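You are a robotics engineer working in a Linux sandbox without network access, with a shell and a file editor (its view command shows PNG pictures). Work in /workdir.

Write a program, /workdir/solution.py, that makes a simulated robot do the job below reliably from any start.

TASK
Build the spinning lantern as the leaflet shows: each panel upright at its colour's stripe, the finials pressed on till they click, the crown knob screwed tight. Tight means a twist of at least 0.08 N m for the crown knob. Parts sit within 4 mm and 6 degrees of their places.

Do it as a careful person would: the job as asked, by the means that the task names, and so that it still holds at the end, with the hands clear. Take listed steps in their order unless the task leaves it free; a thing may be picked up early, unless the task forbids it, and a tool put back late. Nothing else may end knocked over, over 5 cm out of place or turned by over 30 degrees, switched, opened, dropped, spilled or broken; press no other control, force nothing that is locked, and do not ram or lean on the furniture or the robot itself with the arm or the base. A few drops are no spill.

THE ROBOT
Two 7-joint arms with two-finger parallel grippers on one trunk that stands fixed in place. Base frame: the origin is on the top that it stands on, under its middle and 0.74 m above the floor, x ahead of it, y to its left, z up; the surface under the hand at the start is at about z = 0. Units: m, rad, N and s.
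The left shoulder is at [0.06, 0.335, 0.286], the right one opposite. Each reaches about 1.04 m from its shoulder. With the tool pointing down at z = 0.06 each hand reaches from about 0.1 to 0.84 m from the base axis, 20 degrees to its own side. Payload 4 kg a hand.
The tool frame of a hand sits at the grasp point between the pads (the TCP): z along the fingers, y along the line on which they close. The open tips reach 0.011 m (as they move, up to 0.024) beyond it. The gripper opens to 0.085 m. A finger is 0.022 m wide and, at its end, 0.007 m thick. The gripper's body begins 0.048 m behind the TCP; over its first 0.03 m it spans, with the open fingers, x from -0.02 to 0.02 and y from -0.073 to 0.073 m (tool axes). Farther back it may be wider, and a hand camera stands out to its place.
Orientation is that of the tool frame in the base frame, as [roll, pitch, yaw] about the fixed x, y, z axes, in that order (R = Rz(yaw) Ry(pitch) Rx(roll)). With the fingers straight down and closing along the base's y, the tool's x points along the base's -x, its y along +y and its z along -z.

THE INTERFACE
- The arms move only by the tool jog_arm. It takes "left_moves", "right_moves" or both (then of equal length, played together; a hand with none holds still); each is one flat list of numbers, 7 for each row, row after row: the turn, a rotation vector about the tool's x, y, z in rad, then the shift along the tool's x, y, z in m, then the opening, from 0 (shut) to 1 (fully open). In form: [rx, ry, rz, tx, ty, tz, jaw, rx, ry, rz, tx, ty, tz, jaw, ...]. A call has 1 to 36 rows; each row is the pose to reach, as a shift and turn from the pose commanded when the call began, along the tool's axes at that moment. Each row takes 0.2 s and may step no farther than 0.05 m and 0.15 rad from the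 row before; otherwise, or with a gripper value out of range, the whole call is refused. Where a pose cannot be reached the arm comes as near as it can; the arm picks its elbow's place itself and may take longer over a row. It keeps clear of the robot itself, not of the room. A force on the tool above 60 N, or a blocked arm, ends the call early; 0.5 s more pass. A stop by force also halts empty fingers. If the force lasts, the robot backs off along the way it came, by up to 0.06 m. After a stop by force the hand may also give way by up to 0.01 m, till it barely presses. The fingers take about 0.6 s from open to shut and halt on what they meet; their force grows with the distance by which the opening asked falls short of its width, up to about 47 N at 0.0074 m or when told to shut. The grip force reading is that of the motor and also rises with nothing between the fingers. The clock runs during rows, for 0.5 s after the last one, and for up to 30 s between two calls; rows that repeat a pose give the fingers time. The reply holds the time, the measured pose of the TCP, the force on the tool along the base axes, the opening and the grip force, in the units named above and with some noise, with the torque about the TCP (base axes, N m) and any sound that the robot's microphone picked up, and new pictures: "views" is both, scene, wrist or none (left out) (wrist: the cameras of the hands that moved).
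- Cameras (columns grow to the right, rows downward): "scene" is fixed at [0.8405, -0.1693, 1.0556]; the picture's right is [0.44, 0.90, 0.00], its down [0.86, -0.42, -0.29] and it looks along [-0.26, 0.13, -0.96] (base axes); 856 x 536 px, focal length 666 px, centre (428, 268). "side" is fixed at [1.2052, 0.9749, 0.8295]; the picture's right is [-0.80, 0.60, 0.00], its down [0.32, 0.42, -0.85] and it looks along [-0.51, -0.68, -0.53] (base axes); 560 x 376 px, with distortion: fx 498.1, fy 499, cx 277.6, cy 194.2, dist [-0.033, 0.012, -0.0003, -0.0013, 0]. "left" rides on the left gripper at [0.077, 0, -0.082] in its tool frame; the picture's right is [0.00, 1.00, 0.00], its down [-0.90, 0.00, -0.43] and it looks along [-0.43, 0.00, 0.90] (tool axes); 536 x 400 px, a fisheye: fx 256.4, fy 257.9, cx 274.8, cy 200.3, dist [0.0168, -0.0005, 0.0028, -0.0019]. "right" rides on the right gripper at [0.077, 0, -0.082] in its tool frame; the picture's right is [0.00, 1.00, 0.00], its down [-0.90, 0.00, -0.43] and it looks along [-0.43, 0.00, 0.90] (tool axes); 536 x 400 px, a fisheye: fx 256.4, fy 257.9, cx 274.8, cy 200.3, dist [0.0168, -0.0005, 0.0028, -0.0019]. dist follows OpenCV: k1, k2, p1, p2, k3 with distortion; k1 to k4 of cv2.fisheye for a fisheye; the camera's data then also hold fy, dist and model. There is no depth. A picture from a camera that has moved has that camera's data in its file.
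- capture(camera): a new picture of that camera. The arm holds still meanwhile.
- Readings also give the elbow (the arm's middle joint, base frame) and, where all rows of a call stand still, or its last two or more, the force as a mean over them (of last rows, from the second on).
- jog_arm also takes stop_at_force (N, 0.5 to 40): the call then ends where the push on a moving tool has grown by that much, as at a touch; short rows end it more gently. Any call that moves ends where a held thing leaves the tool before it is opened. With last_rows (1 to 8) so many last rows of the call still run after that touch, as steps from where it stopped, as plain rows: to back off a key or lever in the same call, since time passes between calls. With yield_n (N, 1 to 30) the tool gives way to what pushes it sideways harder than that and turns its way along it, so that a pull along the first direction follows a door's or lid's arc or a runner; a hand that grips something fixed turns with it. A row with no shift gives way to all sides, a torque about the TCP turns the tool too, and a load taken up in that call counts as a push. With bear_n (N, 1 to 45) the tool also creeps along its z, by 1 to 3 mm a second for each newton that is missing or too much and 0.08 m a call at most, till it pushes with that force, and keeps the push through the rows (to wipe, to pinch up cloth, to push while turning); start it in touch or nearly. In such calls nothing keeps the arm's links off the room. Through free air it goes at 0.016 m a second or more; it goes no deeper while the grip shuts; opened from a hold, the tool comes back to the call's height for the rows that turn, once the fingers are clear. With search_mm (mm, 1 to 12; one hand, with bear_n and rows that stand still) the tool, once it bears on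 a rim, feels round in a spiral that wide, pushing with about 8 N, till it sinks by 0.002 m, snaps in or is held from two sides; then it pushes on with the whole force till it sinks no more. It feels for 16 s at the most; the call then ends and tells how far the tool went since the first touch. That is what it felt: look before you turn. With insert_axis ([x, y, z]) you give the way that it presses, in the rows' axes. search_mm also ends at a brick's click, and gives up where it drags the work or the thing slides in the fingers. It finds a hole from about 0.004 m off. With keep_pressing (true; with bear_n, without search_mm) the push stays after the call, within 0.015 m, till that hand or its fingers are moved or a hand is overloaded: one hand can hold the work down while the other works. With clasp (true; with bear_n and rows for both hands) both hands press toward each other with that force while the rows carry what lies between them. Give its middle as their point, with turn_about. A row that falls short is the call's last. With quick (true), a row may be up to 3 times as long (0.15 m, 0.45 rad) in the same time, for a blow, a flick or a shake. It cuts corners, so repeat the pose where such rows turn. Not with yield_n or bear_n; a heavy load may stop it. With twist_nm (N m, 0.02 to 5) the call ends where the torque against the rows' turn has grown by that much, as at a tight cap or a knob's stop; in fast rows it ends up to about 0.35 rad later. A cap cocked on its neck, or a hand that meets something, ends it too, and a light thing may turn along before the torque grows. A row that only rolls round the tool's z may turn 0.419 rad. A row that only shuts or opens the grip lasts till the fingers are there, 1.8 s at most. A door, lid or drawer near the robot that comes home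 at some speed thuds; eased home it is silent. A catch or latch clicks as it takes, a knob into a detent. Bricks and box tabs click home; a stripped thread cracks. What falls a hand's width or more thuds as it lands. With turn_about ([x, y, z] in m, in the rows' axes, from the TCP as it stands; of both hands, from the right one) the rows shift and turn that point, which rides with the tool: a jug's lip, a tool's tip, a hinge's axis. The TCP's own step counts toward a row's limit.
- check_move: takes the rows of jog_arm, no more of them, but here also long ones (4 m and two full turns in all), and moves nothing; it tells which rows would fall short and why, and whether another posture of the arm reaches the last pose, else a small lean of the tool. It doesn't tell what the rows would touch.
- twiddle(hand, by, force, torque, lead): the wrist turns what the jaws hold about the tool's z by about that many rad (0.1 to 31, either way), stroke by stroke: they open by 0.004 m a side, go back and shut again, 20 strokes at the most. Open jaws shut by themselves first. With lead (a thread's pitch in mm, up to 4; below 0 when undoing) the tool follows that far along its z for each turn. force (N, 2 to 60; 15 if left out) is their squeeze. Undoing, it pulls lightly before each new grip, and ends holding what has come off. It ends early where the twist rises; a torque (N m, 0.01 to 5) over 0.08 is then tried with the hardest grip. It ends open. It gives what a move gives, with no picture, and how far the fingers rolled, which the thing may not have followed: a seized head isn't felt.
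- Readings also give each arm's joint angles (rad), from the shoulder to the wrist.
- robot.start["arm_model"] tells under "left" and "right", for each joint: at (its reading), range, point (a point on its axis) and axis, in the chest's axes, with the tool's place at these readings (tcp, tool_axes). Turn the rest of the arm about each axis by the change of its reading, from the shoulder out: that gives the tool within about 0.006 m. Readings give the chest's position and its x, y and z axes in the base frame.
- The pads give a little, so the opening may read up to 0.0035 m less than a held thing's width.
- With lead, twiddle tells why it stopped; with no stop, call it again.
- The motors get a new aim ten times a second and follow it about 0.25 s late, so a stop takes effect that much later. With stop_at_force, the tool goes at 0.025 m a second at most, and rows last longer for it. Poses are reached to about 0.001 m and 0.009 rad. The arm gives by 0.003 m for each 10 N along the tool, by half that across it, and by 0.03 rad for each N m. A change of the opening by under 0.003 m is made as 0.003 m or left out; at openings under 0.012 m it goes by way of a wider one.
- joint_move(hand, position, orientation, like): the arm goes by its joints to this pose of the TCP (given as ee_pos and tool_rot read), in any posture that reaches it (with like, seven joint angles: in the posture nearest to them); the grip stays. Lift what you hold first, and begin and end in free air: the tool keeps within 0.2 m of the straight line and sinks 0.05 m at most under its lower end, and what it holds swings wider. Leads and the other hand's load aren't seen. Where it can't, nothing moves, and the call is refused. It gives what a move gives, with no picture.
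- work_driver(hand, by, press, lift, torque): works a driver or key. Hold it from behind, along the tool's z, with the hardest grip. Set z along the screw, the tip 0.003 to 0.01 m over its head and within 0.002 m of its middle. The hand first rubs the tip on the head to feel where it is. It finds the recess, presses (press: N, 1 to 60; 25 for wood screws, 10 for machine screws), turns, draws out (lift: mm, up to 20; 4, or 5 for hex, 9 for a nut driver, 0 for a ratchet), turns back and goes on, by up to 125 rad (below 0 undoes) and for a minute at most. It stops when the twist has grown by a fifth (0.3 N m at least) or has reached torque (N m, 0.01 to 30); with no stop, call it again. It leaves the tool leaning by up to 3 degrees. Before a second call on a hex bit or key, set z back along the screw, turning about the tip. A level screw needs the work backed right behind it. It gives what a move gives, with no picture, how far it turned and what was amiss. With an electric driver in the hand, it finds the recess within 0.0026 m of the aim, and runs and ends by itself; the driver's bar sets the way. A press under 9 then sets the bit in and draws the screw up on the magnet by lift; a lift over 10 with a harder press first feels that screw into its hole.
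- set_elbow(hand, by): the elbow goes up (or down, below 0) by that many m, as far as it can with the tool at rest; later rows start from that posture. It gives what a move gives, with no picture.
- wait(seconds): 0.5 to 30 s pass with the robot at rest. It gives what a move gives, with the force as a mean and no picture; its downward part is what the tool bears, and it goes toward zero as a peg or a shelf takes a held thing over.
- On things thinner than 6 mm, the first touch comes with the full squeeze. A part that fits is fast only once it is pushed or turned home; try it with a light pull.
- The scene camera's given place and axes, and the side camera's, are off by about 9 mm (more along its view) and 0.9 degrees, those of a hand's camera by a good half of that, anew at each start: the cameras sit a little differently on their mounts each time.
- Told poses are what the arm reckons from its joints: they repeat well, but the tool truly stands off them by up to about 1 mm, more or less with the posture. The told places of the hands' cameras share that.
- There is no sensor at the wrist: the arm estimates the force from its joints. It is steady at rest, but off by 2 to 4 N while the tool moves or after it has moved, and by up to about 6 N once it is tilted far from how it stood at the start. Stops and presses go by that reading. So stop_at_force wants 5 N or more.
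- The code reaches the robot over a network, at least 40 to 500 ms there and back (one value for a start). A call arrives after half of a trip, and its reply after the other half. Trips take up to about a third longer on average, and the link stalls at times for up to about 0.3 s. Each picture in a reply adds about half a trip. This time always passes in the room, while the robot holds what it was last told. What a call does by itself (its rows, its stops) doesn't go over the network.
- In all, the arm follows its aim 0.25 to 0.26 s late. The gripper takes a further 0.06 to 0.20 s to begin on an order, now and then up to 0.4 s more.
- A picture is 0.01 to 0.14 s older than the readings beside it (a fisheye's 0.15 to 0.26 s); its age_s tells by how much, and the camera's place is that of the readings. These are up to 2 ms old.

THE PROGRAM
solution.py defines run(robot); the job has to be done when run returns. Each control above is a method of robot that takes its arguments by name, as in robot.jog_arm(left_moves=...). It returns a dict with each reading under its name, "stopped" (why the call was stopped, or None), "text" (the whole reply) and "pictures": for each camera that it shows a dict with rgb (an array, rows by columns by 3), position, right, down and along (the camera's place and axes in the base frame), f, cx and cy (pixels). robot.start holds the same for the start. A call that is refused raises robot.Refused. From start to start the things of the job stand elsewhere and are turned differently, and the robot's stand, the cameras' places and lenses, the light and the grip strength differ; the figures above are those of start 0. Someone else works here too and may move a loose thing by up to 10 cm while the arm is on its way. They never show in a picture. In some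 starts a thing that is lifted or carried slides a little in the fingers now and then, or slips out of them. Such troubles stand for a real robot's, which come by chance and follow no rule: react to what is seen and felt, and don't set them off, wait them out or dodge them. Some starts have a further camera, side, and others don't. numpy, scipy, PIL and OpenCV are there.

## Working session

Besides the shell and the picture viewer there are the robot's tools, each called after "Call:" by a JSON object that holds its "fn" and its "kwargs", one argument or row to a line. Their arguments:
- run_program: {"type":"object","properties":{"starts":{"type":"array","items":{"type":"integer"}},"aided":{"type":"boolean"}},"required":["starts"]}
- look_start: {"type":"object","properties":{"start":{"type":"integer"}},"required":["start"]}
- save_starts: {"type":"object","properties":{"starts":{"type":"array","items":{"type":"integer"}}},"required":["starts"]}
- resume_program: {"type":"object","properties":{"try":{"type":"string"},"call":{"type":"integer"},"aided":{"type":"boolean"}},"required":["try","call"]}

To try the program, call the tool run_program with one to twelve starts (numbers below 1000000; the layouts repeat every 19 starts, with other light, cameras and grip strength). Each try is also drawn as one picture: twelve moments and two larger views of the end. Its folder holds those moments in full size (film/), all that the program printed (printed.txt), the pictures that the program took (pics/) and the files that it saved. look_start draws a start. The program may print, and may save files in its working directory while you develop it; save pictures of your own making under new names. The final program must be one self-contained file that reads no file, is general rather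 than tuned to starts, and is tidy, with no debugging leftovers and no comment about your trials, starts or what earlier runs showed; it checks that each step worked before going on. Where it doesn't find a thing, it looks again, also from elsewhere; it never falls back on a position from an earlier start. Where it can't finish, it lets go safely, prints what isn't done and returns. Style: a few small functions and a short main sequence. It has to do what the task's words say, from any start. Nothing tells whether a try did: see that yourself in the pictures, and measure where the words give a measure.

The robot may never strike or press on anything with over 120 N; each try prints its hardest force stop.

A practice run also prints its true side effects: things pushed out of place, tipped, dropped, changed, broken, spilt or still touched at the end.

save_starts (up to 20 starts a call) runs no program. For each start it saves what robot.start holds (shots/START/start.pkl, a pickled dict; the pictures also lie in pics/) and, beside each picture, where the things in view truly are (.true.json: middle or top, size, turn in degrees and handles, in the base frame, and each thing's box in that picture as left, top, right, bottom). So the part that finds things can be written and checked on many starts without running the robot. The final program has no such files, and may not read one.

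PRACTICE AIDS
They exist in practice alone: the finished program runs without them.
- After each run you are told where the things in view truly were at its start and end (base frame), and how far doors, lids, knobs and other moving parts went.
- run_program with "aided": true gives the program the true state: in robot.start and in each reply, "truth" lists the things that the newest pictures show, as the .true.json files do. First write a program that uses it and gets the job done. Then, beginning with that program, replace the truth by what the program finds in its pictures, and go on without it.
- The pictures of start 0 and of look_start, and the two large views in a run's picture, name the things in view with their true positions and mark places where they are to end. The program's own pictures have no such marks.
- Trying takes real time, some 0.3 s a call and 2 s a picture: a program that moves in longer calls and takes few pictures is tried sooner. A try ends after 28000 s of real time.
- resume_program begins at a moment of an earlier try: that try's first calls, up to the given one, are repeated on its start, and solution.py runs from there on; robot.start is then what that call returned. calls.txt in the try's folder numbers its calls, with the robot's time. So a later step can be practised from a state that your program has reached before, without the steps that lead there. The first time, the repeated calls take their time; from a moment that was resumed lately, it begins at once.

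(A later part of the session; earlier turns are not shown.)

```bash
cd /workdir; ls; ls src dev; wc -l src/*.py
```

```text
__pycache__
dev
pics
runs
shots
solution.py
src
start0
dev:
base0.py
build.sh
cal.pkl
collect.py
corr0.pkl
dbg.py
dv.py
ld.py
mont.py
resume.sh
seg.sh
show.py
src_008
sum.sh
v0.py

src:
a_geom.py
b_parts.py
c_vision.py
c_zfind.py
d_arm.py
e_bench.py
f_plan.py
g_job.py
  130 src/a_geom.py
   67 src/b_parts.py
  168 src/c_vision.py
  105 src/c_zfind.py
  127 src/d_arm.py
  200 src/e_bench.py
  105 src/f_plan.py
  281 src/g_job.py
 1183 total
```

```bash
cd /workdir; cat src/a_geom.py src/b_parts.py
```

```text
"""Builds the spinning lantern, step by step as its leaflet shows.

Every part is a few convex solids. Their outlines are fitted to the hand cameras' pictures, which
gives each part's pose where it lies, in the fingers and on the lantern.
"""
import cv2
import numpy as np
from scipy.spatial import ConvexHull
from scipy.spatial.distance import cdist
from scipy.spatial.transform import Rotation

MM = 0.001
DEG = np.pi / 180
UP = np.array([0.0, 0.0, 1.0])


# ---------------------------------------------------------------- poses (4 x 4 matrices)

def unit(v):
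    return v / (np.linalg.norm(v, axis=-1, keepdims=True) + 1e-12)


def shift(x=0.0, y=0.0, z=0.0):
    pose = np.eye(4)
    pose[:3, 3] = x, y, z
    return pose


def turn(x=0.0, y=0.0, z=0.0):
    pose = np.eye(4)
    pose[:3, :3] = Rotation.from_rotvec([x, y, z]).as_matrix()
    return pose


def from_six(six):
    return shift(*six[:3]) @ turn(*six[3:])


def to_six(pose):
    return np.r_[pose[:3, 3], Rotation.from_matrix(pose[:3, :3]).as_rotvec()]


def inv(pose):
    return np.linalg.inv(pose)


def apply(pose, points):
    return np.asarray(points) @ pose[:3, :3].T + pose[:3, 3]


def yaw_of(pose):
    return np.arctan2(pose[1, 0] - pose[0, 1], pose[0, 0] + pose[1, 1])


def tilt_of(pose):
    return np.arccos(np.clip(pose[2, 2], -1, 1))


def wrap(angle, period=2 * np.pi):
    return (angle + period / 2) % period - period / 2


# ---------------------------------------------------------------- convex solids

class Solid:
    """A convex piece of one tint. Without a tint it only hides what is behind it."""

    def __init__(self, points, tint):
        self.points, self.tint = np.asarray(points, float), tint
        self.planes = np.unique(ConvexHull(self.points).equations.round(7), axis=0)

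    def spans(self, height):
        return self.points[:, 2].min() <= height <= self.points[:, 2].max()

    def distance(self, points):
        """How far the points are outside, at least."""
        return (points @ self.planes[:, :3].T + self.planes[:, 3]).max(-1)

    def entry(self, eye, rays):
        """How far each ray goes till it enters the solid (infinite if it misses)."""
        speed = rays @ self.planes[:, :3].T
        reach = -(self.planes[:, :3] @ eye + self.planes[:, 3]) / np.where(np.abs(speed) < 1e-9, 1e-9, speed)
        first = np.where(speed <= -1e-9, reach, -np.inf).max(1)
        last = np.where(speed > -1e-9, reach, np.inf).min(1)
        return np.where((first <= last) & (last > 0), first, np.inf)

    def rim(self, eye, spacing):
        """Points on the outline as seen from the eye, with the direction out of it."""
        rays = self.points - eye
        ahead = unit(rays.mean(0))
        across = np.linalg.svd(ahead[None])[2][1:]
        flat = rays @ across.T / np.maximum(rays @ ahead, 1e-3)[:, None]
        order = cv2.convexHull(flat.astype(np.float32), returnPoints=False).ravel()
        loop = self.points[np.r_[order, order[0]]]
        steps = np.linalg.norm(np.diff(unit(loop - eye), axis=0), axis=1) + 1e-9
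        along = np.r_[0, np.cumsum(steps)]
        at = np.linspace(0, along[-1], max(12, int(along[-1] / spacing)), endpoint=False) + 1e-6
        side = np.searchsorted(along, at) - 1
        edge = loop[side + 1] - loop[side]
        points = loop[side] + edge * ((at - along[side]) / steps[side])[:, None]
        out = unit(np.cross(points - eye, edge))
        return points, out * np.sign(-out @ ahead)[:, None]


def block(tint, x, y, z, pose=np.eye(4)):
    """A box between the given limits, in mm."""
    return Solid(apply(pose, np.array(np.meshgrid(x, y, z)).reshape(3, -1).T * MM), tint)


def lathe(tint, *profile, at=(0, 0)):
    """A turned solid from (radius, height) pairs, in mm."""
    ring = np.exp(2j * np.pi * np.arange(32) / 32)
    points = [np.c_[at[0] + r * ring.real, at[1] + r * ring.imag, np.full(32, z)] for r, z in profile]
    return Solid(np.vstack(points) * MM, tint)


def disc(tint, radius, low, high, at=(0, 0)):
    return lathe(tint, (radius, low), (radius, high), at=at)


def skin(solids, spacing=5 * MM):
    """Points strewn over the solids' faces."""
    points = []
    for solid in solids:
        for face in solid.points[ConvexHull(solid.points).simplices]:
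            count = int(np.ptp(face, axis=0).max() / spacing) + 1
            shares = np.array([(a, b, count - a - b) for a in range(count + 1) for b in range(count + 1 - a)]) / count
            points.append(shares @ face)
    points = np.vstack(points)
    return points[np.unique((points / spacing).round(), axis=0, return_index=True)[1]]


# ---------------------------------------------------------------- the parts (sizes in mm, origin under the middle)

class Part:
    """A kind of part.

    slices are the heights at which it is searched for and period the turn after which it looks the same (0 if it is round).
    It is gripped across width, with the finger tips at the height tips and told to close by squeeze more than that.
    rack is the height at which it waits in a rack, if it does, and lean how far it may be tilted where it waits.
    """

    def __init__(self, name, solids, slices, width=0, tips=0, squeeze=6, period=0, rack=None, lean=1):
        self.name, self.solids, self.slices = name, solids, np.array(slices) * MM
        self.width, self.tips, self.squeeze, self.period, self.lean = width * MM, tips * MM, squeeze * MM, period * DEG, lean
        self.racked, self.level = rack is not None, (5 if rack is None else rack) * MM
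        self.bulk = Solid(np.vstack([solid.points for solid in solids]), None)
        self.size = np.ptp(self.bulk.points, axis=0)
        self.skin = skin(solids)


QUARTERS = [turn(z=k * np.pi / 2) for k in range(4)]
STRIPES = dict(zip(("yellow", "green", "blue", "red"), QUARTERS))
CORNERS = [(55, 55), (-55, 55), (-55, -55), (55, -55)]


def panel(tint):
    faces = [block(kind, x, (-40.5, 40.5), z, side) for side in QUARTERS[::2] for kind, x, z in ((tint, (1.5, 1.55), (7, 99)), (None, (1.5, 2.2), (0, 24)))]
    solids = [block(None, (-1.5, 1.5), (-49, 49), (0, 104.95)), block(tint, (-1.5, 1.5), (-49, 49), (104.95, 105))] + faces
    return Part(tint + " panel", solids, [30, 85, 95, 104.98], width=3, tips=85, period=180, rack=8, lean=2)


PLINTH = Part("plinth", [block(None, (-78, 78), (-78, 78), (0, 25.9))] + [block(tint, (61, 75), (-42, 42), (25.9, 26), side) for tint, side in STRIPES.items()],
              [25.95], period=360, rack=0, lean=0.01)
LIGHT = Part("tea light", [disc("white", 15, 0, 21.5), lathe("gold", (2, 21.5), (3.3, 26), (0.5, 34))], [8, 20], width=30, tips=10, squeeze=4, lean=12)
SPINDLE = Part("spindle", [disc("steel", 5, 0, 59), disc("white", 8, 59, 62), lathe("steel", (2.5, 62), (2.5, 115), (1, 119))],
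               [61], width=5, tips=68, rack=8, lean=2)
DRUM = Part("drum", [disc("white", 28.2, 0, 39.9), disc("dark", 26, 39.9, 39.95), disc("bright", 6.8, 39.95, 40), disc("dark", 3, 40, 40.05)],
            [20, 39.92], width=56, tips=22, squeeze=4, lean=5)
VANE = Part("vane wheel", [disc("gold", 35.4, 0, 6.7), disc(None, 8, 0, 20.5), disc("dark", 2.9, 20.5, 20.55)], [4], width=16, tips=10, lean=3)
POST = Part("post", [block(None, (-5, 5), (-5, 5), (0, 16)), block("red", (-9, 9), (-9, 9), (16, 126.4)), lathe("gold", (3.4, 126.4), (3.4, 138.9), (1.8, 142.5))],
            [30, 75, 120, 135], width=18, tips=102, period=90, rack=10)
PANELS = {tint: panel(tint) for tint in ("blue", "green", "yellow", "red")}
ROOF = Part("roof frame", [disc("red", 12, 0, 20), disc("gold", 3, 20, 30)] + [disc("red", 11.5, 0, 6, at=corner) for corner in CORNERS]
            + [block("red", x, y, (0, 6), side) for side in QUARTERS for x, y in (((49.2, 60.8), (-55, 55)), ((0, 55), (-3.5, 3.5)))],
            [4], width=24, tips=9, period=90, lean=4)
FINIAL = Part("finial", [lathe("gold", (8, 0), (8, 13.8), (0.7, 22))], [7], width=16, tips=3)
KNOB = Part("crown knob", [disc("gold", 12.8, 0, 15), lathe("gold", (6, 15), (10.8, 25.5), (0.7, 37.5))], [10], width=25.6, tips=3)
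KIT = {POST: 4, ROOF: 1, DRUM: 1, VANE: 1, **dict.fromkeys(PANELS.values(), 1), LIGHT: 2, SPINDLE: 1, KNOB: 1, FINIAL: 4}

# The hand without its fingers, in the tool frame.
HAND = [block(None, (-31, 31), (-43, 43), (-100, -63)), disc(None, 39, -150, -90), disc(None, 48, -360, -150),
        block(None, (-62, -30), (-22, 22), (-118, -68)), block(None, (30, 96), (-18, 18), (-112, -76)), block(None, (30, 92), (-46, 46), (-200, -135))]


def finger_reach(gap):
    """How far the finger tips stand beyond the TCP; they swing forward as they close."""
    return 57.15 * MM * np.sqrt(1 - ((gap / 2 - 5 * MM) / (57.15 * MM)) ** 2) - 32.6 * MM


def fingers(gap):
    """Both fingers with their links, in the tool frame."""
    tip, pad = finger_reach(gap) / MM, gap / 2 / MM
    sections = ([(11, pad, pad + 7, tip), (11, pad, pad + 14, tip - 38)],
                [(14, pad + 1, pad + 22, tip - 35), (19.5, pad + 1, pad + 30, tip - 50), (19.5, 7, 63 + 0.25 * pad, -75)])
    return [Solid(apply(side, np.array([(x, y, z) for half, *ys, z in section for x in (-half, half) for y in ys]) * MM), None)
            for side in QUARTERS[::2] for section in sections]
```

```bash
cd /workdir; cat src/c_vision.py src/c_zfind.py
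```

```text
# ---------------------------------------------------------------- pictures

GAMMA = 2.2
BLUR = 0.15  # pixels by which all edges of a picture may seem to lie farther in or out


def tint_score(tint, rgb):
    """How much of a tint the colours have; it steps down across an outline of that tint."""
    r, g, b = np.moveaxis(rgb + 12.0, -1, 0)
    if tint == "red":
        return (r - g) / (r + g)
    if tint == "green":
        return (2 * g - r - b) / (2 * g + r + b) * 1.5
    if tint == "blue":
        return (2 * b - r - g) / (2 * b + r + g)
    if tint == "yellow":
        return (np.minimum(r, g) - b) / 255
    if tint == "gold":
        return (np.minimum(r, g) - b) / (np.minimum(r, g) + b)
    if tint == "white":
        least = np.minimum(np.minimum(r, g), b)
        return 0.6 * least / np.maximum(np.maximum(r, g), b) + 0.3 * np.log(least / 255)
    return np.log((r + g + b) / 765) / (2 if tint == "bright" else -2)


class View:
    """A picture with its camera's pose and lens."""

    def __init__(self, picture, pose):
        self.rgb, self.pose = picture["rgb"].astype(np.float32), pose
        self.focal = np.array([picture["f"], picture.get("fy", picture["f"])])
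        self.centre = np.array([picture["cx"], picture["cy"]])
        self.fisheye = picture["dist"] if picture.get("model") == "fisheye" else None
        self.hands, self.blockers, self.likeness = [], [], {}

    def behind(self, things):
        """The view, with the hands and these things marked as hiding what is behind them."""
        self.blockers = self.hands + [(thing.part.solids, thing.pose) for thing in things]
        return self

    def project(self, points):
        local = (points - self.pose[:3, 3]) @ self.pose[:3, :3]
        if self.fisheye is None:
            return local[..., :2] / local[..., 2:] * self.focal + self.centre
        off = np.hypot(local[..., 0], local[..., 1]) + 1e-12
        angle = np.arctan2(off, local[..., 2]).clip(0, 1.45)
        bent = angle * np.polyval(np.r_[self.fisheye[::-1], 1], angle ** 2)
        return local[..., :2] * (bent / off)[..., None] * self.focal + self.centre

    def shows(self, pixels, margin=3):
        height, width = self.rgb.shape[:2]
        inside = np.all((pixels > margin) & (pixels < [width - margin, height - margin]), axis=-1)
        if self.fisheye is not None:
            inside &= np.linalg.norm(pixels - self.centre, axis=-1) < 0.49 * width - margin
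        return inside

    def colours(self, pixels):
        pixels = pixels.astype(np.float32)
        return cv2.remap(self.rgb, pixels[..., 0], pixels[..., 1], cv2.INTER_CUBIC, borderMode=cv2.BORDER_REPLICATE).clip(0, 255)


def outline(view, solids, pose):
    """The visible outline of a part: points in its own frame, their tints and their normals in the picture."""
    eye = apply(inv(pose), view.pose[:3, 3])
    pixel = 1 / view.focal[0]
    rims = [(solid, *solid.rim(eye, 2.5 * pixel)) for solid in solids if solid.tint]
    owner = np.concatenate([[solids.index(solid)] * len(points) for solid, points, _ in rims])
    points, out = (np.vstack([rim[k] for rim in rims]) for k in (1, 2))
    palette = np.array([solid.tint or "" for solid in solids])
    tints = palette[owner]
    rays, depth = unit(points - eye), np.linalg.norm(points - eye, axis=1)
    outer = rays + 2 * pixel * out
    others = owner != np.arange(len(solids))[:, None]
    hidden = np.array([solid.entry(eye, rays) for solid in solids]) < depth - 0.4 * MM
    beside = np.where(others, [solid.entry(eye, outer) - 1e-7 * k for k, solid in enumerate(solids)], np.inf)
    crowded = (beside < depth - 2 * MM) & [solid.distance(points) > 0.2 * MM for solid in solids]
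    alike = np.isfinite(beside.min(0)) & (palette[beside.argmin(0)] == tints)
    keep = ~(np.any(others & (hidden | crowded), axis=0) | alike)
    for blockers, where in view.blockers:
        local = inv(where) @ pose
        for solid in blockers:
            for probe in (rays - 2 * pixel * out, outer):
                keep &= solid.entry(apply(local, eye), probe @ local[:3, :3].T) > depth + 2 * MM
    pixels = view.project(apply(pose, points))
    ahead = view.project(apply(pose, points + 0.1 * MM * np.cross(rays, out))) - pixels
    normals = unit(ahead[:, ::-1] * [1, -1])
    normals *= np.sign(np.sum(normals * (view.project(apply(pose, points + 0.1 * MM * out)) - pixels), 1))[:, None]
    keep &= view.shows(pixels)
    return points[keep], tints[keep], pixels[keep], normals[keep]


def find_edges(view, tints, pixels, normals, reach):
    """For each outline pixel, the offset along its normal to the best edge of its tint, and that edge's weight."""
    offsets = np.arange(-reach - 2.5, reach + 2.75, 0.5)
    line = pixels[:, None] + offsets[:, None] * normals[:, None]
    sideways = normals[:, None, ::-1] * [1, -1]
    colours = sum(view.colours(line + k * sideways) for k in (-1, 0, 1)) / 3
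    scores = np.zeros(colours.shape[:2])
    for tint in set(tints):
        scores[tints == tint] = tint_score(tint, colours[tints == tint])
    contrast = scores[:, :-6] - scores[:, 6:]
    contrast[tints == "steel"] = np.abs(contrast[tints == "steel"])
    light = 255 * (colours / 255) ** GAMMA
    step = unit(light[:, :-6] - light[:, 6:])[:, 2:-2]
    rise = light[:, 2:-4] - light[:, 4:-2]
    before, slope, after = (np.sum(rise[:, 2 + k:rise.shape[1] - 2 + k] * step, -1) for k in (-1, 0, 1))
    sharp = np.linalg.norm(colours[:, 4:-6] - colours[:, 6:-4], axis=-1)
    peak = (slope >= before) & (slope >= after) & (slope > 0)
    weight = np.clip(contrast[:, 2:-2] / 0.12, 0, 1) * np.clip(sharp / 8, 0, 1) * peak
    merit = weight * np.sqrt(np.clip(contrast[:, 2:-2], 0, 0.4)) / (1 + (offsets[5:-5] / reach) ** 2)
    best = np.arange(len(pixels)), merit.argmax(1)
    fine = 0.25 * (after - before)[best] / np.maximum((2 * slope - before - after)[best], 1e-6)
    return offsets[5:-5][best[1]] + fine.clip(-0.25, 0.25), weight[best]


class Fit:
    """A fitted pose, and the share of the outline that the pictures bear out."""

    def __init__(self, pose, support, count):
        self.pose, self.support, self.count = pose, support, count


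def settle(views, solids, arrange, freedoms, reaches):
    """Finds the x, kept near 0, for which the outline at the pose arrange(x) lies on the pictures' edges."""
    x = np.zeros(freedoms)
    for reach in reaches:
        found = []
        for view in views:
            points, tints, pixels, normals = outline(view, solids, arrange(x))
            if len(points):
                offsets, weights = find_edges(view, tints, pixels, normals, reach)
                found.append((view, points, normals, pixels + offsets[:, None] * normals, weights))
        if not found:
            return Fit(arrange(x), 0.0, 0)

        def misfit(pose):
            return np.concatenate([np.sum((v.project(apply(pose, p)) - goal) * n, 1) for v, p, n, goal, _ in found])

        weights = np.concatenate([f[4] for f in found])
        errors = misfit(arrange(x))
        slopes = np.array([misfit(arrange(x + 0.01 * axis)) - errors for axis in np.eye(freedoms)]).T / 0.01
        slopes, step = np.c_[slopes, np.full(len(errors), BLUR)], np.zeros(freedoms + 1)
        for scale in np.geomspace(reach, max(0.15 * reach, 0.4), 6):
            trust = weights / (1 + ((errors + slopes @ step) / scale) ** 2) ** 2 / max(1, 0.25 * reach) ** 2
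            step = -np.linalg.solve(slopes.T * trust @ slopes + np.eye(freedoms + 1), slopes.T @ (trust * errors) + np.r_[x, 0])
        x += step[:-1]
    return Fit(arrange(x), float(np.mean(weights / (1 + misfit(arrange(x)) ** 4))), len(weights))


def fit(views, solids, start, slack, reaches=(8, 5, 3, 2, 2), frame=None):
    """Fits a part's pose. slack tells how free it is along (mm) and about (degrees) the axes of frame, by default its own."""
    frame = start if frame is None else frame
    scale, local = np.asarray(slack) * np.repeat([MM, DEG], 3), inv(frame) @ start
    return settle(views, solids, lambda x: frame @ from_six(x * scale) @ local, 6, reaches)


def fit_camera(views, plinth):
    """Fits the plinth together with the camera's seat on the hand that took the views; gives both."""
    scale = np.r_[4 * MM, 4 * MM, 6 * MM, 0.6 * DEG, 0.6 * DEG, 0.6 * DEG, 10 * MM, 10 * MM, 5 * DEG]

    def arrange(x):
        x = x * scale
        for view in views:
            view.pose = view.tool @ MOUNT @ from_six(x[:6])
        return plinth @ shift(*x[6:8]) @ turn(z=x[8])

    return settle(views, PLINTH.solids, arrange, 9, (14, 12, 8, 6, 4, 3, 2, 2)), inv(views[0].tool) @ views[0].pose


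# ---------------------------------------------------------------- searching

TABLE = np.array([[0.36, -0.56], [0.76, 0.64]])
CELL = 2 * MM
LIKENESS = {"red": (0.2, 0.4), "green": (0.2, 0.35), "blue": (0.1, 0.3), "yellow": (0.17, 0.32), "gold": (0.2, 0.4),
            "white": (0.25, 0.45), "dark": (0.3, 0.55)}


class Thing:
    """A part, where it is, and the views that showed it there."""

    def __init__(self, part, pose, views=()):
        self.part, self.pose, self.views = part, pose, list(views)

    @property
    def middle(self):
        return apply(self.pose, (0, 0, 0.45 * self.part.size[2]))

    @property
    def skin(self):
        return apply(self.pose, self.part.skin)

    def covers(self, point):
        return self.part.bulk.distance(apply(inv(self.pose), point)) < 5 * MM


def around(point, radius):
    return np.asarray(point[:2]) + [[-radius], [radius]]


def tint_map(views, tint, points):
    """How like the tint a level grid of points looks, as a mean over the views that show it."""
    total, weight = 0.0, 1e-6
    for view in views:
        if tint not in view.likeness:
            view.likeness[tint] = np.interp(tint_score(tint, view.rgb), LIKENESS[tint], (0, 1)).astype(np.float32)
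        coarse = cv2.resize(points, None, fx=0.25, fy=0.25, interpolation=cv2.INTER_AREA)
        pixels = view.project(coarse)
        trust = view.shows(pixels) / np.sum((coarse - view.pose[:3, 3]) ** 2, axis=-1)
        fine = cv2.resize(np.dstack([pixels, trust]).astype(np.float32), points.shape[1::-1])
        total = total + fine[..., 2] * cv2.remap(view.likeness[tint], fine[..., 0], fine[..., 1], cv2.INTER_LINEAR)
        weight = weight + fine[..., 2]
    return total / weight


def stencil(part, height, tint, yaw):
    """The part's cross-section in that tint, less a band round it; it sums to zero."""
    half = int(np.hypot(*part.size[:2]) / 2 / CELL) + 6
    x, y = np.mgrid[-half:half + 1, -half:half + 1] * CELL
    points = apply(turn(z=-yaw), np.dstack([x, y, np.full_like(x, height)]))
    inside = np.any([solid.distance(points) < CELL / 3 for solid in part.solids if solid.tint == tint], axis=0)
    near, far = (cv2.dilate(inside.astype(np.uint8), cv2.getStructuringElement(cv2.MORPH_ELLIPSE, (size, size))) for size in (3, 9))
    return (inside / inside.sum() - (far - near) / np.sum(far - near)).astype(np.float32)


def likely_places(views, part, zone, count):
    """Rough upright poses where the pictures look most like the part, best first."""
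    rows, columns = 4 * np.ceil((zone[1] - zone[0]) / (4 * CELL)).astype(int)
    x, y = np.mgrid[:rows, :columns] * CELL + zone[0][:, None, None]
    maps = {(height, tint): tint_map(views, tint, np.dstack([x, y, np.full_like(x, part.level + height)]))
            for height in part.slices for tint in {solid.tint for solid in part.solids if solid.tint in LIKENESS and solid.spans(height)}}
    yaws = np.arange(0, part.period or 1e-3, (10 if part is PLINTH else 5) * DEG)
    scores = np.array([np.mean([cv2.filter2D(likeness, -1, stencil(part, *key, yaw), borderType=cv2.BORDER_REPLICATE)
                                for key, likeness in maps.items()], axis=0) for yaw in yaws])
    best, places = scores.max(0), []
    while len(places) < count and best.max() > 0.05:
        cell = np.unravel_index(best.argmax(), best.shape)
        places.append(shift(x[cell], y[cell], part.level) @ turn(z=yaws[scores[:, cell[0], cell[1]].argmax()]))
        best[np.hypot(x - x[cell], y - y[cell]) < 0.7 * part.size[:2].max()] = 0
    return places


def refit(views, part, pose, reaches=(8, 5, 3, 2, 2), rise=4, twist=20):
    """Fits a part that rests on something, in the nearest views that show it."""
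    middle = Thing(part, pose).middle
    views = sorted((view for view in views if view.shows(view.project(middle))), key=lambda view: np.linalg.norm(view.pose[:3, 3] - middle))
    lean = part.lean if tilt_of(pose) < 1 else 0.5
    return fit(views[:4], part.solids, pose, (6, 6, 0.05 if part.racked else rise, lean, lean, twist), reaches, shift(*middle))


def fit_at(views, part, place):
    """The best fit at a rough place; the small round parts may have toppled."""
    starts = [place]
    if part in (FINIAL, KNOB):
        starts += [place @ shift(z=part.width / 2) @ turn(z=way * DEG) @ turn(y=np.pi / 2) @ shift(z=-part.slices[0]) for way in range(0, 360, 45)]
    if part is POST:
        starts = [place @ turn(z=yaw * DEG) for yaw in (0, 30, 60)]
    if part in PANELS.values():
        starts = [place @ shift(x=aside * MM) @ turn(z=yaw * DEG) for aside in (-5, 0, 5) for yaw in (-12, 0, 12)]
    best = max((refit(views, part, start, (9, 6, 4, 3)) for start in starts), key=lambda found: found.support)
    return refit(views, part, best.pose, (4, 3, 2, 2))


def search(views, part, zone, known, count=1):
    """Up to count things of a kind, none of them where a known thing is."""
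    places = [place for place in likely_places(views, part, zone, count + 20) if not any(thing.covers(Thing(part, place).middle) for thing in known)]
    things = []
    for found in sorted((fit_at(views, part, place) for place in places[:count + 4]), key=lambda found: -found.support):
        thing = Thing(part, found.pose, views)
        thing.support = found.support  #DBG
        if found.support > 0.52 and found.count > 25 and not any(other.covers(thing.middle) for other in known + things):
            things.append(thing)
    return things[:count]
```

```bash
cd /workdir; cat src/d_arm.py src/e_bench.py
```

```text
# ---------------------------------------------------------------- arms

WIDEST = 0.085
DOWN = turn(y=np.pi)
MOUNT = shift(0.077, 0, -0.0815) @ turn(y=-25.5 * DEG) @ turn(z=np.pi / 2)
UPPER_ARM, FOREARM, WRIST = 0.421, 0.314, 0.31
HULL = skin(HAND + fingers(WIDEST), 25 * MM)


def hand_pose(position, yaw):
    """The fingers straight down; at yaw 0 the camera is on the robot's side."""
    return shift(*position) @ turn(z=yaw) @ DOWN


def upright(pose):
    return hand_pose(pose[:3, 3], yaw_of(pose @ DOWN))


def raised(pose, height):
    return shift(z=height) @ pose


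def apart(hand, other):
    """How much room there is between two hands."""
    return cdist(apply(hand, HULL), apply(other, HULL)).min()


class Arm:
    """One arm with its gripper and camera. aim is the pose that it was last told, bound how far to the right its wrist may go."""

    def __init__(self, robot, name):
        self.robot, self.name = robot, name
        self.side = 1 if name == "left" else -1
        self.shoulder = np.array([0.06, 0.335 * self.side, 0.286])
        self.rest, self.bound = hand_pose((0.45, 0.37 * self.side, 0.34), np.pi), -0.4
        self.camera, self.opening, self.load, self.heard = MOUNT, WIDEST, None, ""
        self.read(robot.start)
        self.aim = self.pose

    def read(self, reply):
        self.reply = reply
        axes = Rotation.from_euler("xyz", reply[self.name + "_tool_rot"])
        self.pose = shift(*reply[self.name + "_ee_pos"]) @ turn(*axes.as_rotvec())
        self.gap, self.squeeze = reply[self.name + "_finger_gap"], reply[self.name + "_gripper_force"]
        self.heard += str(reply.get("heard") or "")

    def posture(self, pose):
        """With the elbow up: the wrist's distance and bearing from the shoulder, its bend, and its twist from mid-travel."""
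        span = apply(pose, (0, 0, -WRIST)) - self.shoulder
        stretch, bearing = np.linalg.norm(span), np.arctan2(span[1], span[0])
        slope = np.arcsin(span[2] / stretch) - np.arccos(np.clip((stretch ** 2 + FOREARM ** 2 - UPPER_ARM ** 2) / (2 * stretch * FOREARM), -1, 1))
        forearm = np.array([np.cos(bearing), np.sin(bearing), np.tan(slope)]) * np.cos(slope) @ pose[:3, :3]
        return stretch, bearing, np.arccos(np.clip(forearm[2], -1, 1)), np.arctan2(forearm[1], forearm[0])

    def strain(self, pose):
        """0 for an easy pose, 10 and more for one at the arm's limits or with the wrist out of bounds."""
        stretch, _, bend, twist = self.posture(pose)
        return (np.interp(stretch, (0.35, 0.42, 0.66, 0.7, 0.722, 0.735, 0.9), (10, 0, 0, 0.3, 1.5, 10, 50))
                + np.interp(bend, (0.25, 0.5, 1.8, 1.95, 2.05), (10, 0, 0, 1, 10))
                + np.interp(abs(twist), (0, 1.6, 2.3, 2.55, 2.7), (0, 0.05, 0.25, 1, 10))
                + np.interp(self.bound - apply(pose, (0, 0, -WRIST))[1], (0, 0.04), (0, 10)))

    def play(self, poses, **options):
        """Runs through the poses; tells whether it stopped early."""
        rows = [np.r_[to_six(inv(self.aim) @ pose)[[3, 4, 5, 0, 1, 2]], self.opening / WIDEST] for pose in poses]
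        self.read(self.robot.jog_arm(**{self.name + "_moves": np.concatenate(rows).tolist()}, **options))
        reason, miss = self.reply["stopped"], to_six(inv(poses[-1]) @ self.pose)
        stopped = bool(reason) or np.linalg.norm(miss[:3]) > 12 * MM or np.linalg.norm(miss[3:]) > 4 * DEG
        if reason and "row's line" in reason and "bear_n" not in options:
            line = [pose for first, last in zip([self.aim] + poses, poses) for pose in self.path(first, last, 0.3 * MM)]
            self.aim = min(line, key=lambda pose: np.linalg.norm((pose - self.pose)[:3, 3]))
        else:
            self.aim = self.pose if stopped or "bear_n" in options else poses[-1]
        st(self, 'play%d %s' % (len(poses), {k: v for k, v in options.items() if k != 'insert_axis'} or ''), stopped and not reason)  #DBG
        return stopped

    def path(self, start, goal, step):
        """Poses along a straight line, with the wrist turning the way that stays within its travel."""
        change = np.subtract(self.posture(upright(goal)), self.posture(upright(start)))
        yaw = change[1] + change[3]
        lean = to_six(inv(start) @ turn(z=-yaw) @ goal)[3:]
        line = goal[:3, 3] - start[:3, 3]
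        count = int(max(np.linalg.norm(line) / step, (abs(yaw) + np.linalg.norm(lean)) / 0.145)) + 1
        poses = []
        for part in np.arange(1, count + 1) / count:
            poses.append(turn(z=yaw * part) @ start @ turn(*lean * part))
            poses[-1][:3, 3] = start[:3, 3] + line * part
        return poses

    def through(self, goals, step):
        """Poses from the aim through the goals, with a pause at each."""
        return [pose for start, goal in zip([self.aim, *goals], goals) for pose in self.path(start, goal, step) + [goal]]

    def follow(self, poses, **options):
        """Plays any number of poses; tells whether it stopped early."""
        return any(self.play(poses[first:first + 36], **options) for first in range(0, len(poses), 36))

    def move(self, *goals, step=0.045):
        """Goes through the goals in straight lines through free air, more gently with a load; tells whether it got there."""
        stopped = self.follow(self.through(goals, min(step, 0.025) if self.load else step))
        error = to_six(inv(self.aim) @ self.pose)
        self.aim = self.aim @ from_six(error * (1 if np.linalg.norm(error[:3]) > 1.5 * MM else 0.3))
        return not stopped

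    def feel(self, *legs, force=8):
        """Goes down through the legs, each a goal and a step for each row, till it touches; tells whether it did."""
        poses = [self.aim]
        for goal, step in legs:
            if goal[2, 3] < poses[-1][2, 3]:
                poses += self.path(poses[-1], goal, step)
        return self.follow(poses[1:], stop_at_force=force)

    def grip(self, opening):
        self.opening = float(np.clip(opening, 0, WIDEST))
        self.play([self.aim])

    def holds(self, part):
        return self.squeeze > 3 and 0.5 * part.width < self.gap < part.width + 1.5 * MM

    def snap(self):
        self.read(self.robot.capture(camera=self.name))
        view = View(self.reply["pictures"][self.name], self.pose @ self.camera)
        view.tool, view.hands = self.pose, [(fingers(self.gap), self.pose)]
        keep(self, view)  #DBG
        return view.behind([])


# ---------------------------------------------------------------- the bench

FIELD = np.array([[0.1, -0.7], [0.9, 0.8]])
BOARD = 8 * MM
HAND_SKIN = skin(HAND, 9 * MM)
SLOT = [block(None, (-12, 12), (-38, 38), (0, 20))]
TRAY = [block(None, (-130, 130), (-15, 15), (0, 26)), block(None, (-130, 130), (15, 229), (0, 8))]
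ON_TRAY = (POST, SPINDLE, ROOF, FINIAL, KNOB)
ROOM = 0.04  # between the two hands


class Trouble(Exception):
    """A step that can't be finished."""


def cells(points):
    return tuple(((points[:, :2].clip(*FIELD) - FIELD[0]) / CELL).round().astype(int).T)


def survey_poses(arm):
    near, far = (0.22, 0.44) if arm.side > 0 else (-0.12, -0.32)
    return [hand_pose((x, y, 0.22), np.pi) for x, y in ((0.64, near), (0.5, near), (0.5, far), (0.64, far))]


def half_table(arm):
    return TABLE.clip((0, -0.05), None) if arm.side > 0 else TABLE.clip(None, (1, 0.15))


def rested(part, pose):
    """The pose, set down on the table or on a board if it is nearly there."""
    lowest = apply(pose, part.bulk.points)[:, 2].min()
    error = lowest - (BOARD if lowest > BOARD / 2 else 0)
    return pose if part.racked or abs(error) > 3 * MM else raised(pose, -error)


class Bench:
    """The arms and all that stands before them."""

    def __init__(self, robot):
        self.robot, self.arms = robot, [Arm(robot, "right"), Arm(robot, "left")]
        self.plinth, self.tray, self.loose, self.built = None, None, [], []
        # The leaflet leans back from the near edge of the work.
        x = np.arange(FIELD[0, 0], FIELD[1, 0] + CELL, CELL)
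        self.ground = np.tile(np.interp(x, (0.27, 0.405), (0.28, 0))[:, None], cells(FIELD)[1][1] + 1).astype(np.float32)

    def other(self, arm):
        return self.arms[arm.side < 0]

    def near(self, thing):
        """The things that may hide a thing."""
        return [other for other in self.built[1:] + self.loose if other is not thing and np.linalg.norm(other.middle - thing.middle) < 0.17]

    def add_fixture(self, solids, pose):
        points = apply(pose, skin(solids, CELL / 2))
        np.maximum.at(self.ground, cells(points), points[:, 2])

    def relief(self, margin, without=None):
        """The height of everything over each spot, widened by the margin. Till they are found, parts may stand anywhere."""
        heights = np.maximum(self.ground, 0 if self.built else 0.155)
        for thing in self.loose + self.built:
            if thing is not without:
                np.maximum.at(heights, cells(thing.skin), thing.skin[:, 2])
        size = 2 * round(margin / CELL) + 1
        return cv2.dilate(heights, cv2.getStructuringElement(cv2.MORPH_ELLIPSE, (size, size)))

    def way(self, arm, goal):
        """Corners up, across and down to the goal, or to as near over it as is safe, even for a load that has slid in the fingers.

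        Half way the hand straightens and draws in if the direct way strains the arm."""
        relief = self.relief(14 * MM)
        body = np.vstack([HAND_SKIN, skin(fingers(arm.gap)), skin(fingers(arm.opening))])
        droop = np.zeros(len(body))
        if arm.load:
            part = arm.load.part
            body, droop = np.vstack([body, arm.load.skin]), np.r_[droop, np.full(len(part.skin), 0.8 * (part.size[2] - part.tips))]

        def safe_level(poses):
            return 14 * MM + max(pose[2, 3] + np.max(relief[cells(points)] + droop - points[:, 2]) for pose in poses for points in [apply(pose, body)])

        goal = raised(goal, max(0, safe_level([goal]) - goal[2, 3]))
        direct = arm.path(arm.aim, goal, 0.015)
        middle = upright(direct[len(direct) // 2])
        inward = unit(arm.shoulder - middle[:3, 3]) * (1, 1, 0)
        ways = []
        for vias in ([], [middle], [shift(*inward * 0.05) @ middle]):
            level = safe_level([arm.aim] + arm.through([*vias, goal], 0.015))
            start, *others = [raised(pose, max(0, level - pose[2, 3])) for pose in (arm.aim, *vias, goal)]
            ways.append([start] * int(level > arm.aim[2, 3]) + others + [goal] * int(level > goal[2, 3]))
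        return min(ways, key=lambda corners: max(0.8, *map(arm.strain, arm.through(corners, 0.03))) + 0.1 * len(corners))

    def travel(self, arm, goal):
        """Takes a hand to the goal; the other one first goes to rest if it is in the way."""
        other = self.other(arm)
        for attempt in range(3):
            corners = self.way(arm, goal)
            crowded = attempt or min(apart(pose, other.aim) for pose in arm.through(corners, 0.03)) < ROOM
            if crowded and goal is not arm.rest and not other.load:
                self.travel(other, other.rest)
            if arm.move(*corners) or (arm.load and not arm.holds(arm.load.part)):
                return
            arm.move(raised(arm.aim, 0.02))
        raise Trouble(f"the {arm.name} arm's way is blocked")

    def park(self):
        for arm in self.arms:
            self.travel(arm, arm.rest)

    def look_from(self, arm, poses):
        views = []
        for pose in poses:
            self.travel(arm, pose)
            views.append(arm.snap())
        return views

    def calibrate(self, arm, seed):
        """Looks at the plinth from all round and at the arm's side of the table, and fits the plinth and the hand camera's seat.

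        Gives the views, or none if the plinth is not near the seed."""
        ring = [hand_pose(seed[:3, 3] + (0, 0, height), yaw * DEG * arm.side) @ shift(x=-back)
                for yaw, height, back in ((25, 0.26, 0), (100, 0.22, 0.02), (265, 0.22, 0.02), (180, 0.2, 0.04))]
        views = self.look_from(arm, ring)
        starts = likely_places(views, PLINTH, around(seed[:3, 3], 0.14), 1)
        found = refit(views, PLINTH, starts[0], (14, 12, 8, 6)) if starts else None
        if not found or np.linalg.norm((found.pose - seed)[:2, 3]) > 0.03:
            return self.calibrate(arm, found.pose) if found and found.support > 0.15 else []
        arm.move(raised(ring[-1], -0.09))
        views.append(arm.snap())
        arm.move(ring[-1])
        views += self.look_from(arm, survey_poses(arm))
        found, camera = fit_camera(views, found.pose)
        log('calibrated', arm.name, s6(found.pose), found.support, s6(inv(MOUNT) @ camera))  #DBG
        if found.support < 0.6:
            return []
        self.plinth, arm.camera = Thing(PLINTH, found.pose), camera
        return views

    def survey(self):
        """Finds the plinth and the loose parts."""
        self.park()
        picture = self.robot.capture(camera="scene")["pictures"]["scene"]
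        camera = np.vstack([np.array([picture[key] for key in ("right", "down", "along", "position")]).T, (0, 0, 0, 1)])
        seeds, views = likely_places([View(picture, camera)], PLINTH, TABLE, 3), {}
        for arm in self.arms:
            views[arm] = next(filter(None, (self.calibrate(arm, seed) for seed in seeds)), None)
            if not views[arm]:
                raise Trouble("the plinth was not found")
            seeds = [self.plinth.pose] + seeds
        self.built = [self.plinth]
        for part in KIT:
            for arm in self.arms_for(part):
                self.note(part, views[arm], half_table(arm))
        for part in (POST, *PANELS.values()):
            if self.missing(part):
                self.look_for(part)
        self.add_racks()

    def arms_for(self, part):
        return self.arms[::-1] if part in ON_TRAY else self.arms

    def add_racks(self):
        """The panels stand in slots, with a cabinet beyond them, and the posts squarely in a row along the edge of a tray."""
        for thing in self.loose:
            if thing.part in PANELS.values():
                self.add_fixture(SLOT, thing.pose)
                for arm in self.arms:
                    arm.bound = thing.pose[1, 3] - 0.18
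        row = np.array([thing.pose[:2, 3] for thing in self.loose if thing.part in (POST, SPINDLE)])
        if len(row) > 2:
            along = np.linalg.svd(row - row.mean(0))[2][0]
            self.tray = shift(*(row.min(0) + row.max(0)) / 2) @ turn(z=np.arctan(along[1] / along[0]))
            self.add_fixture(TRAY, self.tray)
            for thing in self.loose:
                if thing.part is POST:
                    thing.pose = shift(*thing.pose[:3, 3]) @ turn(z=yaw_of(self.tray))

    def missing(self, part):
        return KIT[part] - sum(thing.part is part for thing in self.loose + self.built)

    def note(self, part, views, zone):
        """Adds the missing parts of a kind that the views show in the zone, and gives them."""
        things = search(views, part, zone, self.loose + self.built, self.missing(part)) if self.missing(part) else []
        for thing in things:
            log('found', part.name, s6(thing.pose), round(thing.support, 2))  #DBG
            thing.pose = rested(part, thing.pose)
        self.loose += things
        return things

    def look_for(self, part, point=None):
        """Searches for missing parts of a kind, round a point, if there is one, and then all over the table; gives those it finds."""
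        things = []
        if point is not None:
            spots = [np.r_[point[:2] + step, 0.19].clip((0.47, self.arms[0].bound + 0.05, 0), (0.66, 0.5, 1))
                     for step in ((-0.06, -0.05), (-0.06, 0.05), (0.02, 0))]
            views = self.look_from(self.arms[int(point[1] > self.plinth.pose[1, 3])], [hand_pose(spot, np.pi) for spot in spots])
            things = self.note(part, views, around(point, 0.15).clip(*TABLE))
        for arm in self.arms_for(part):
            things = things or self.note(part, self.look_from(arm, survey_poses(arm)), half_table(arm))
        return things
```

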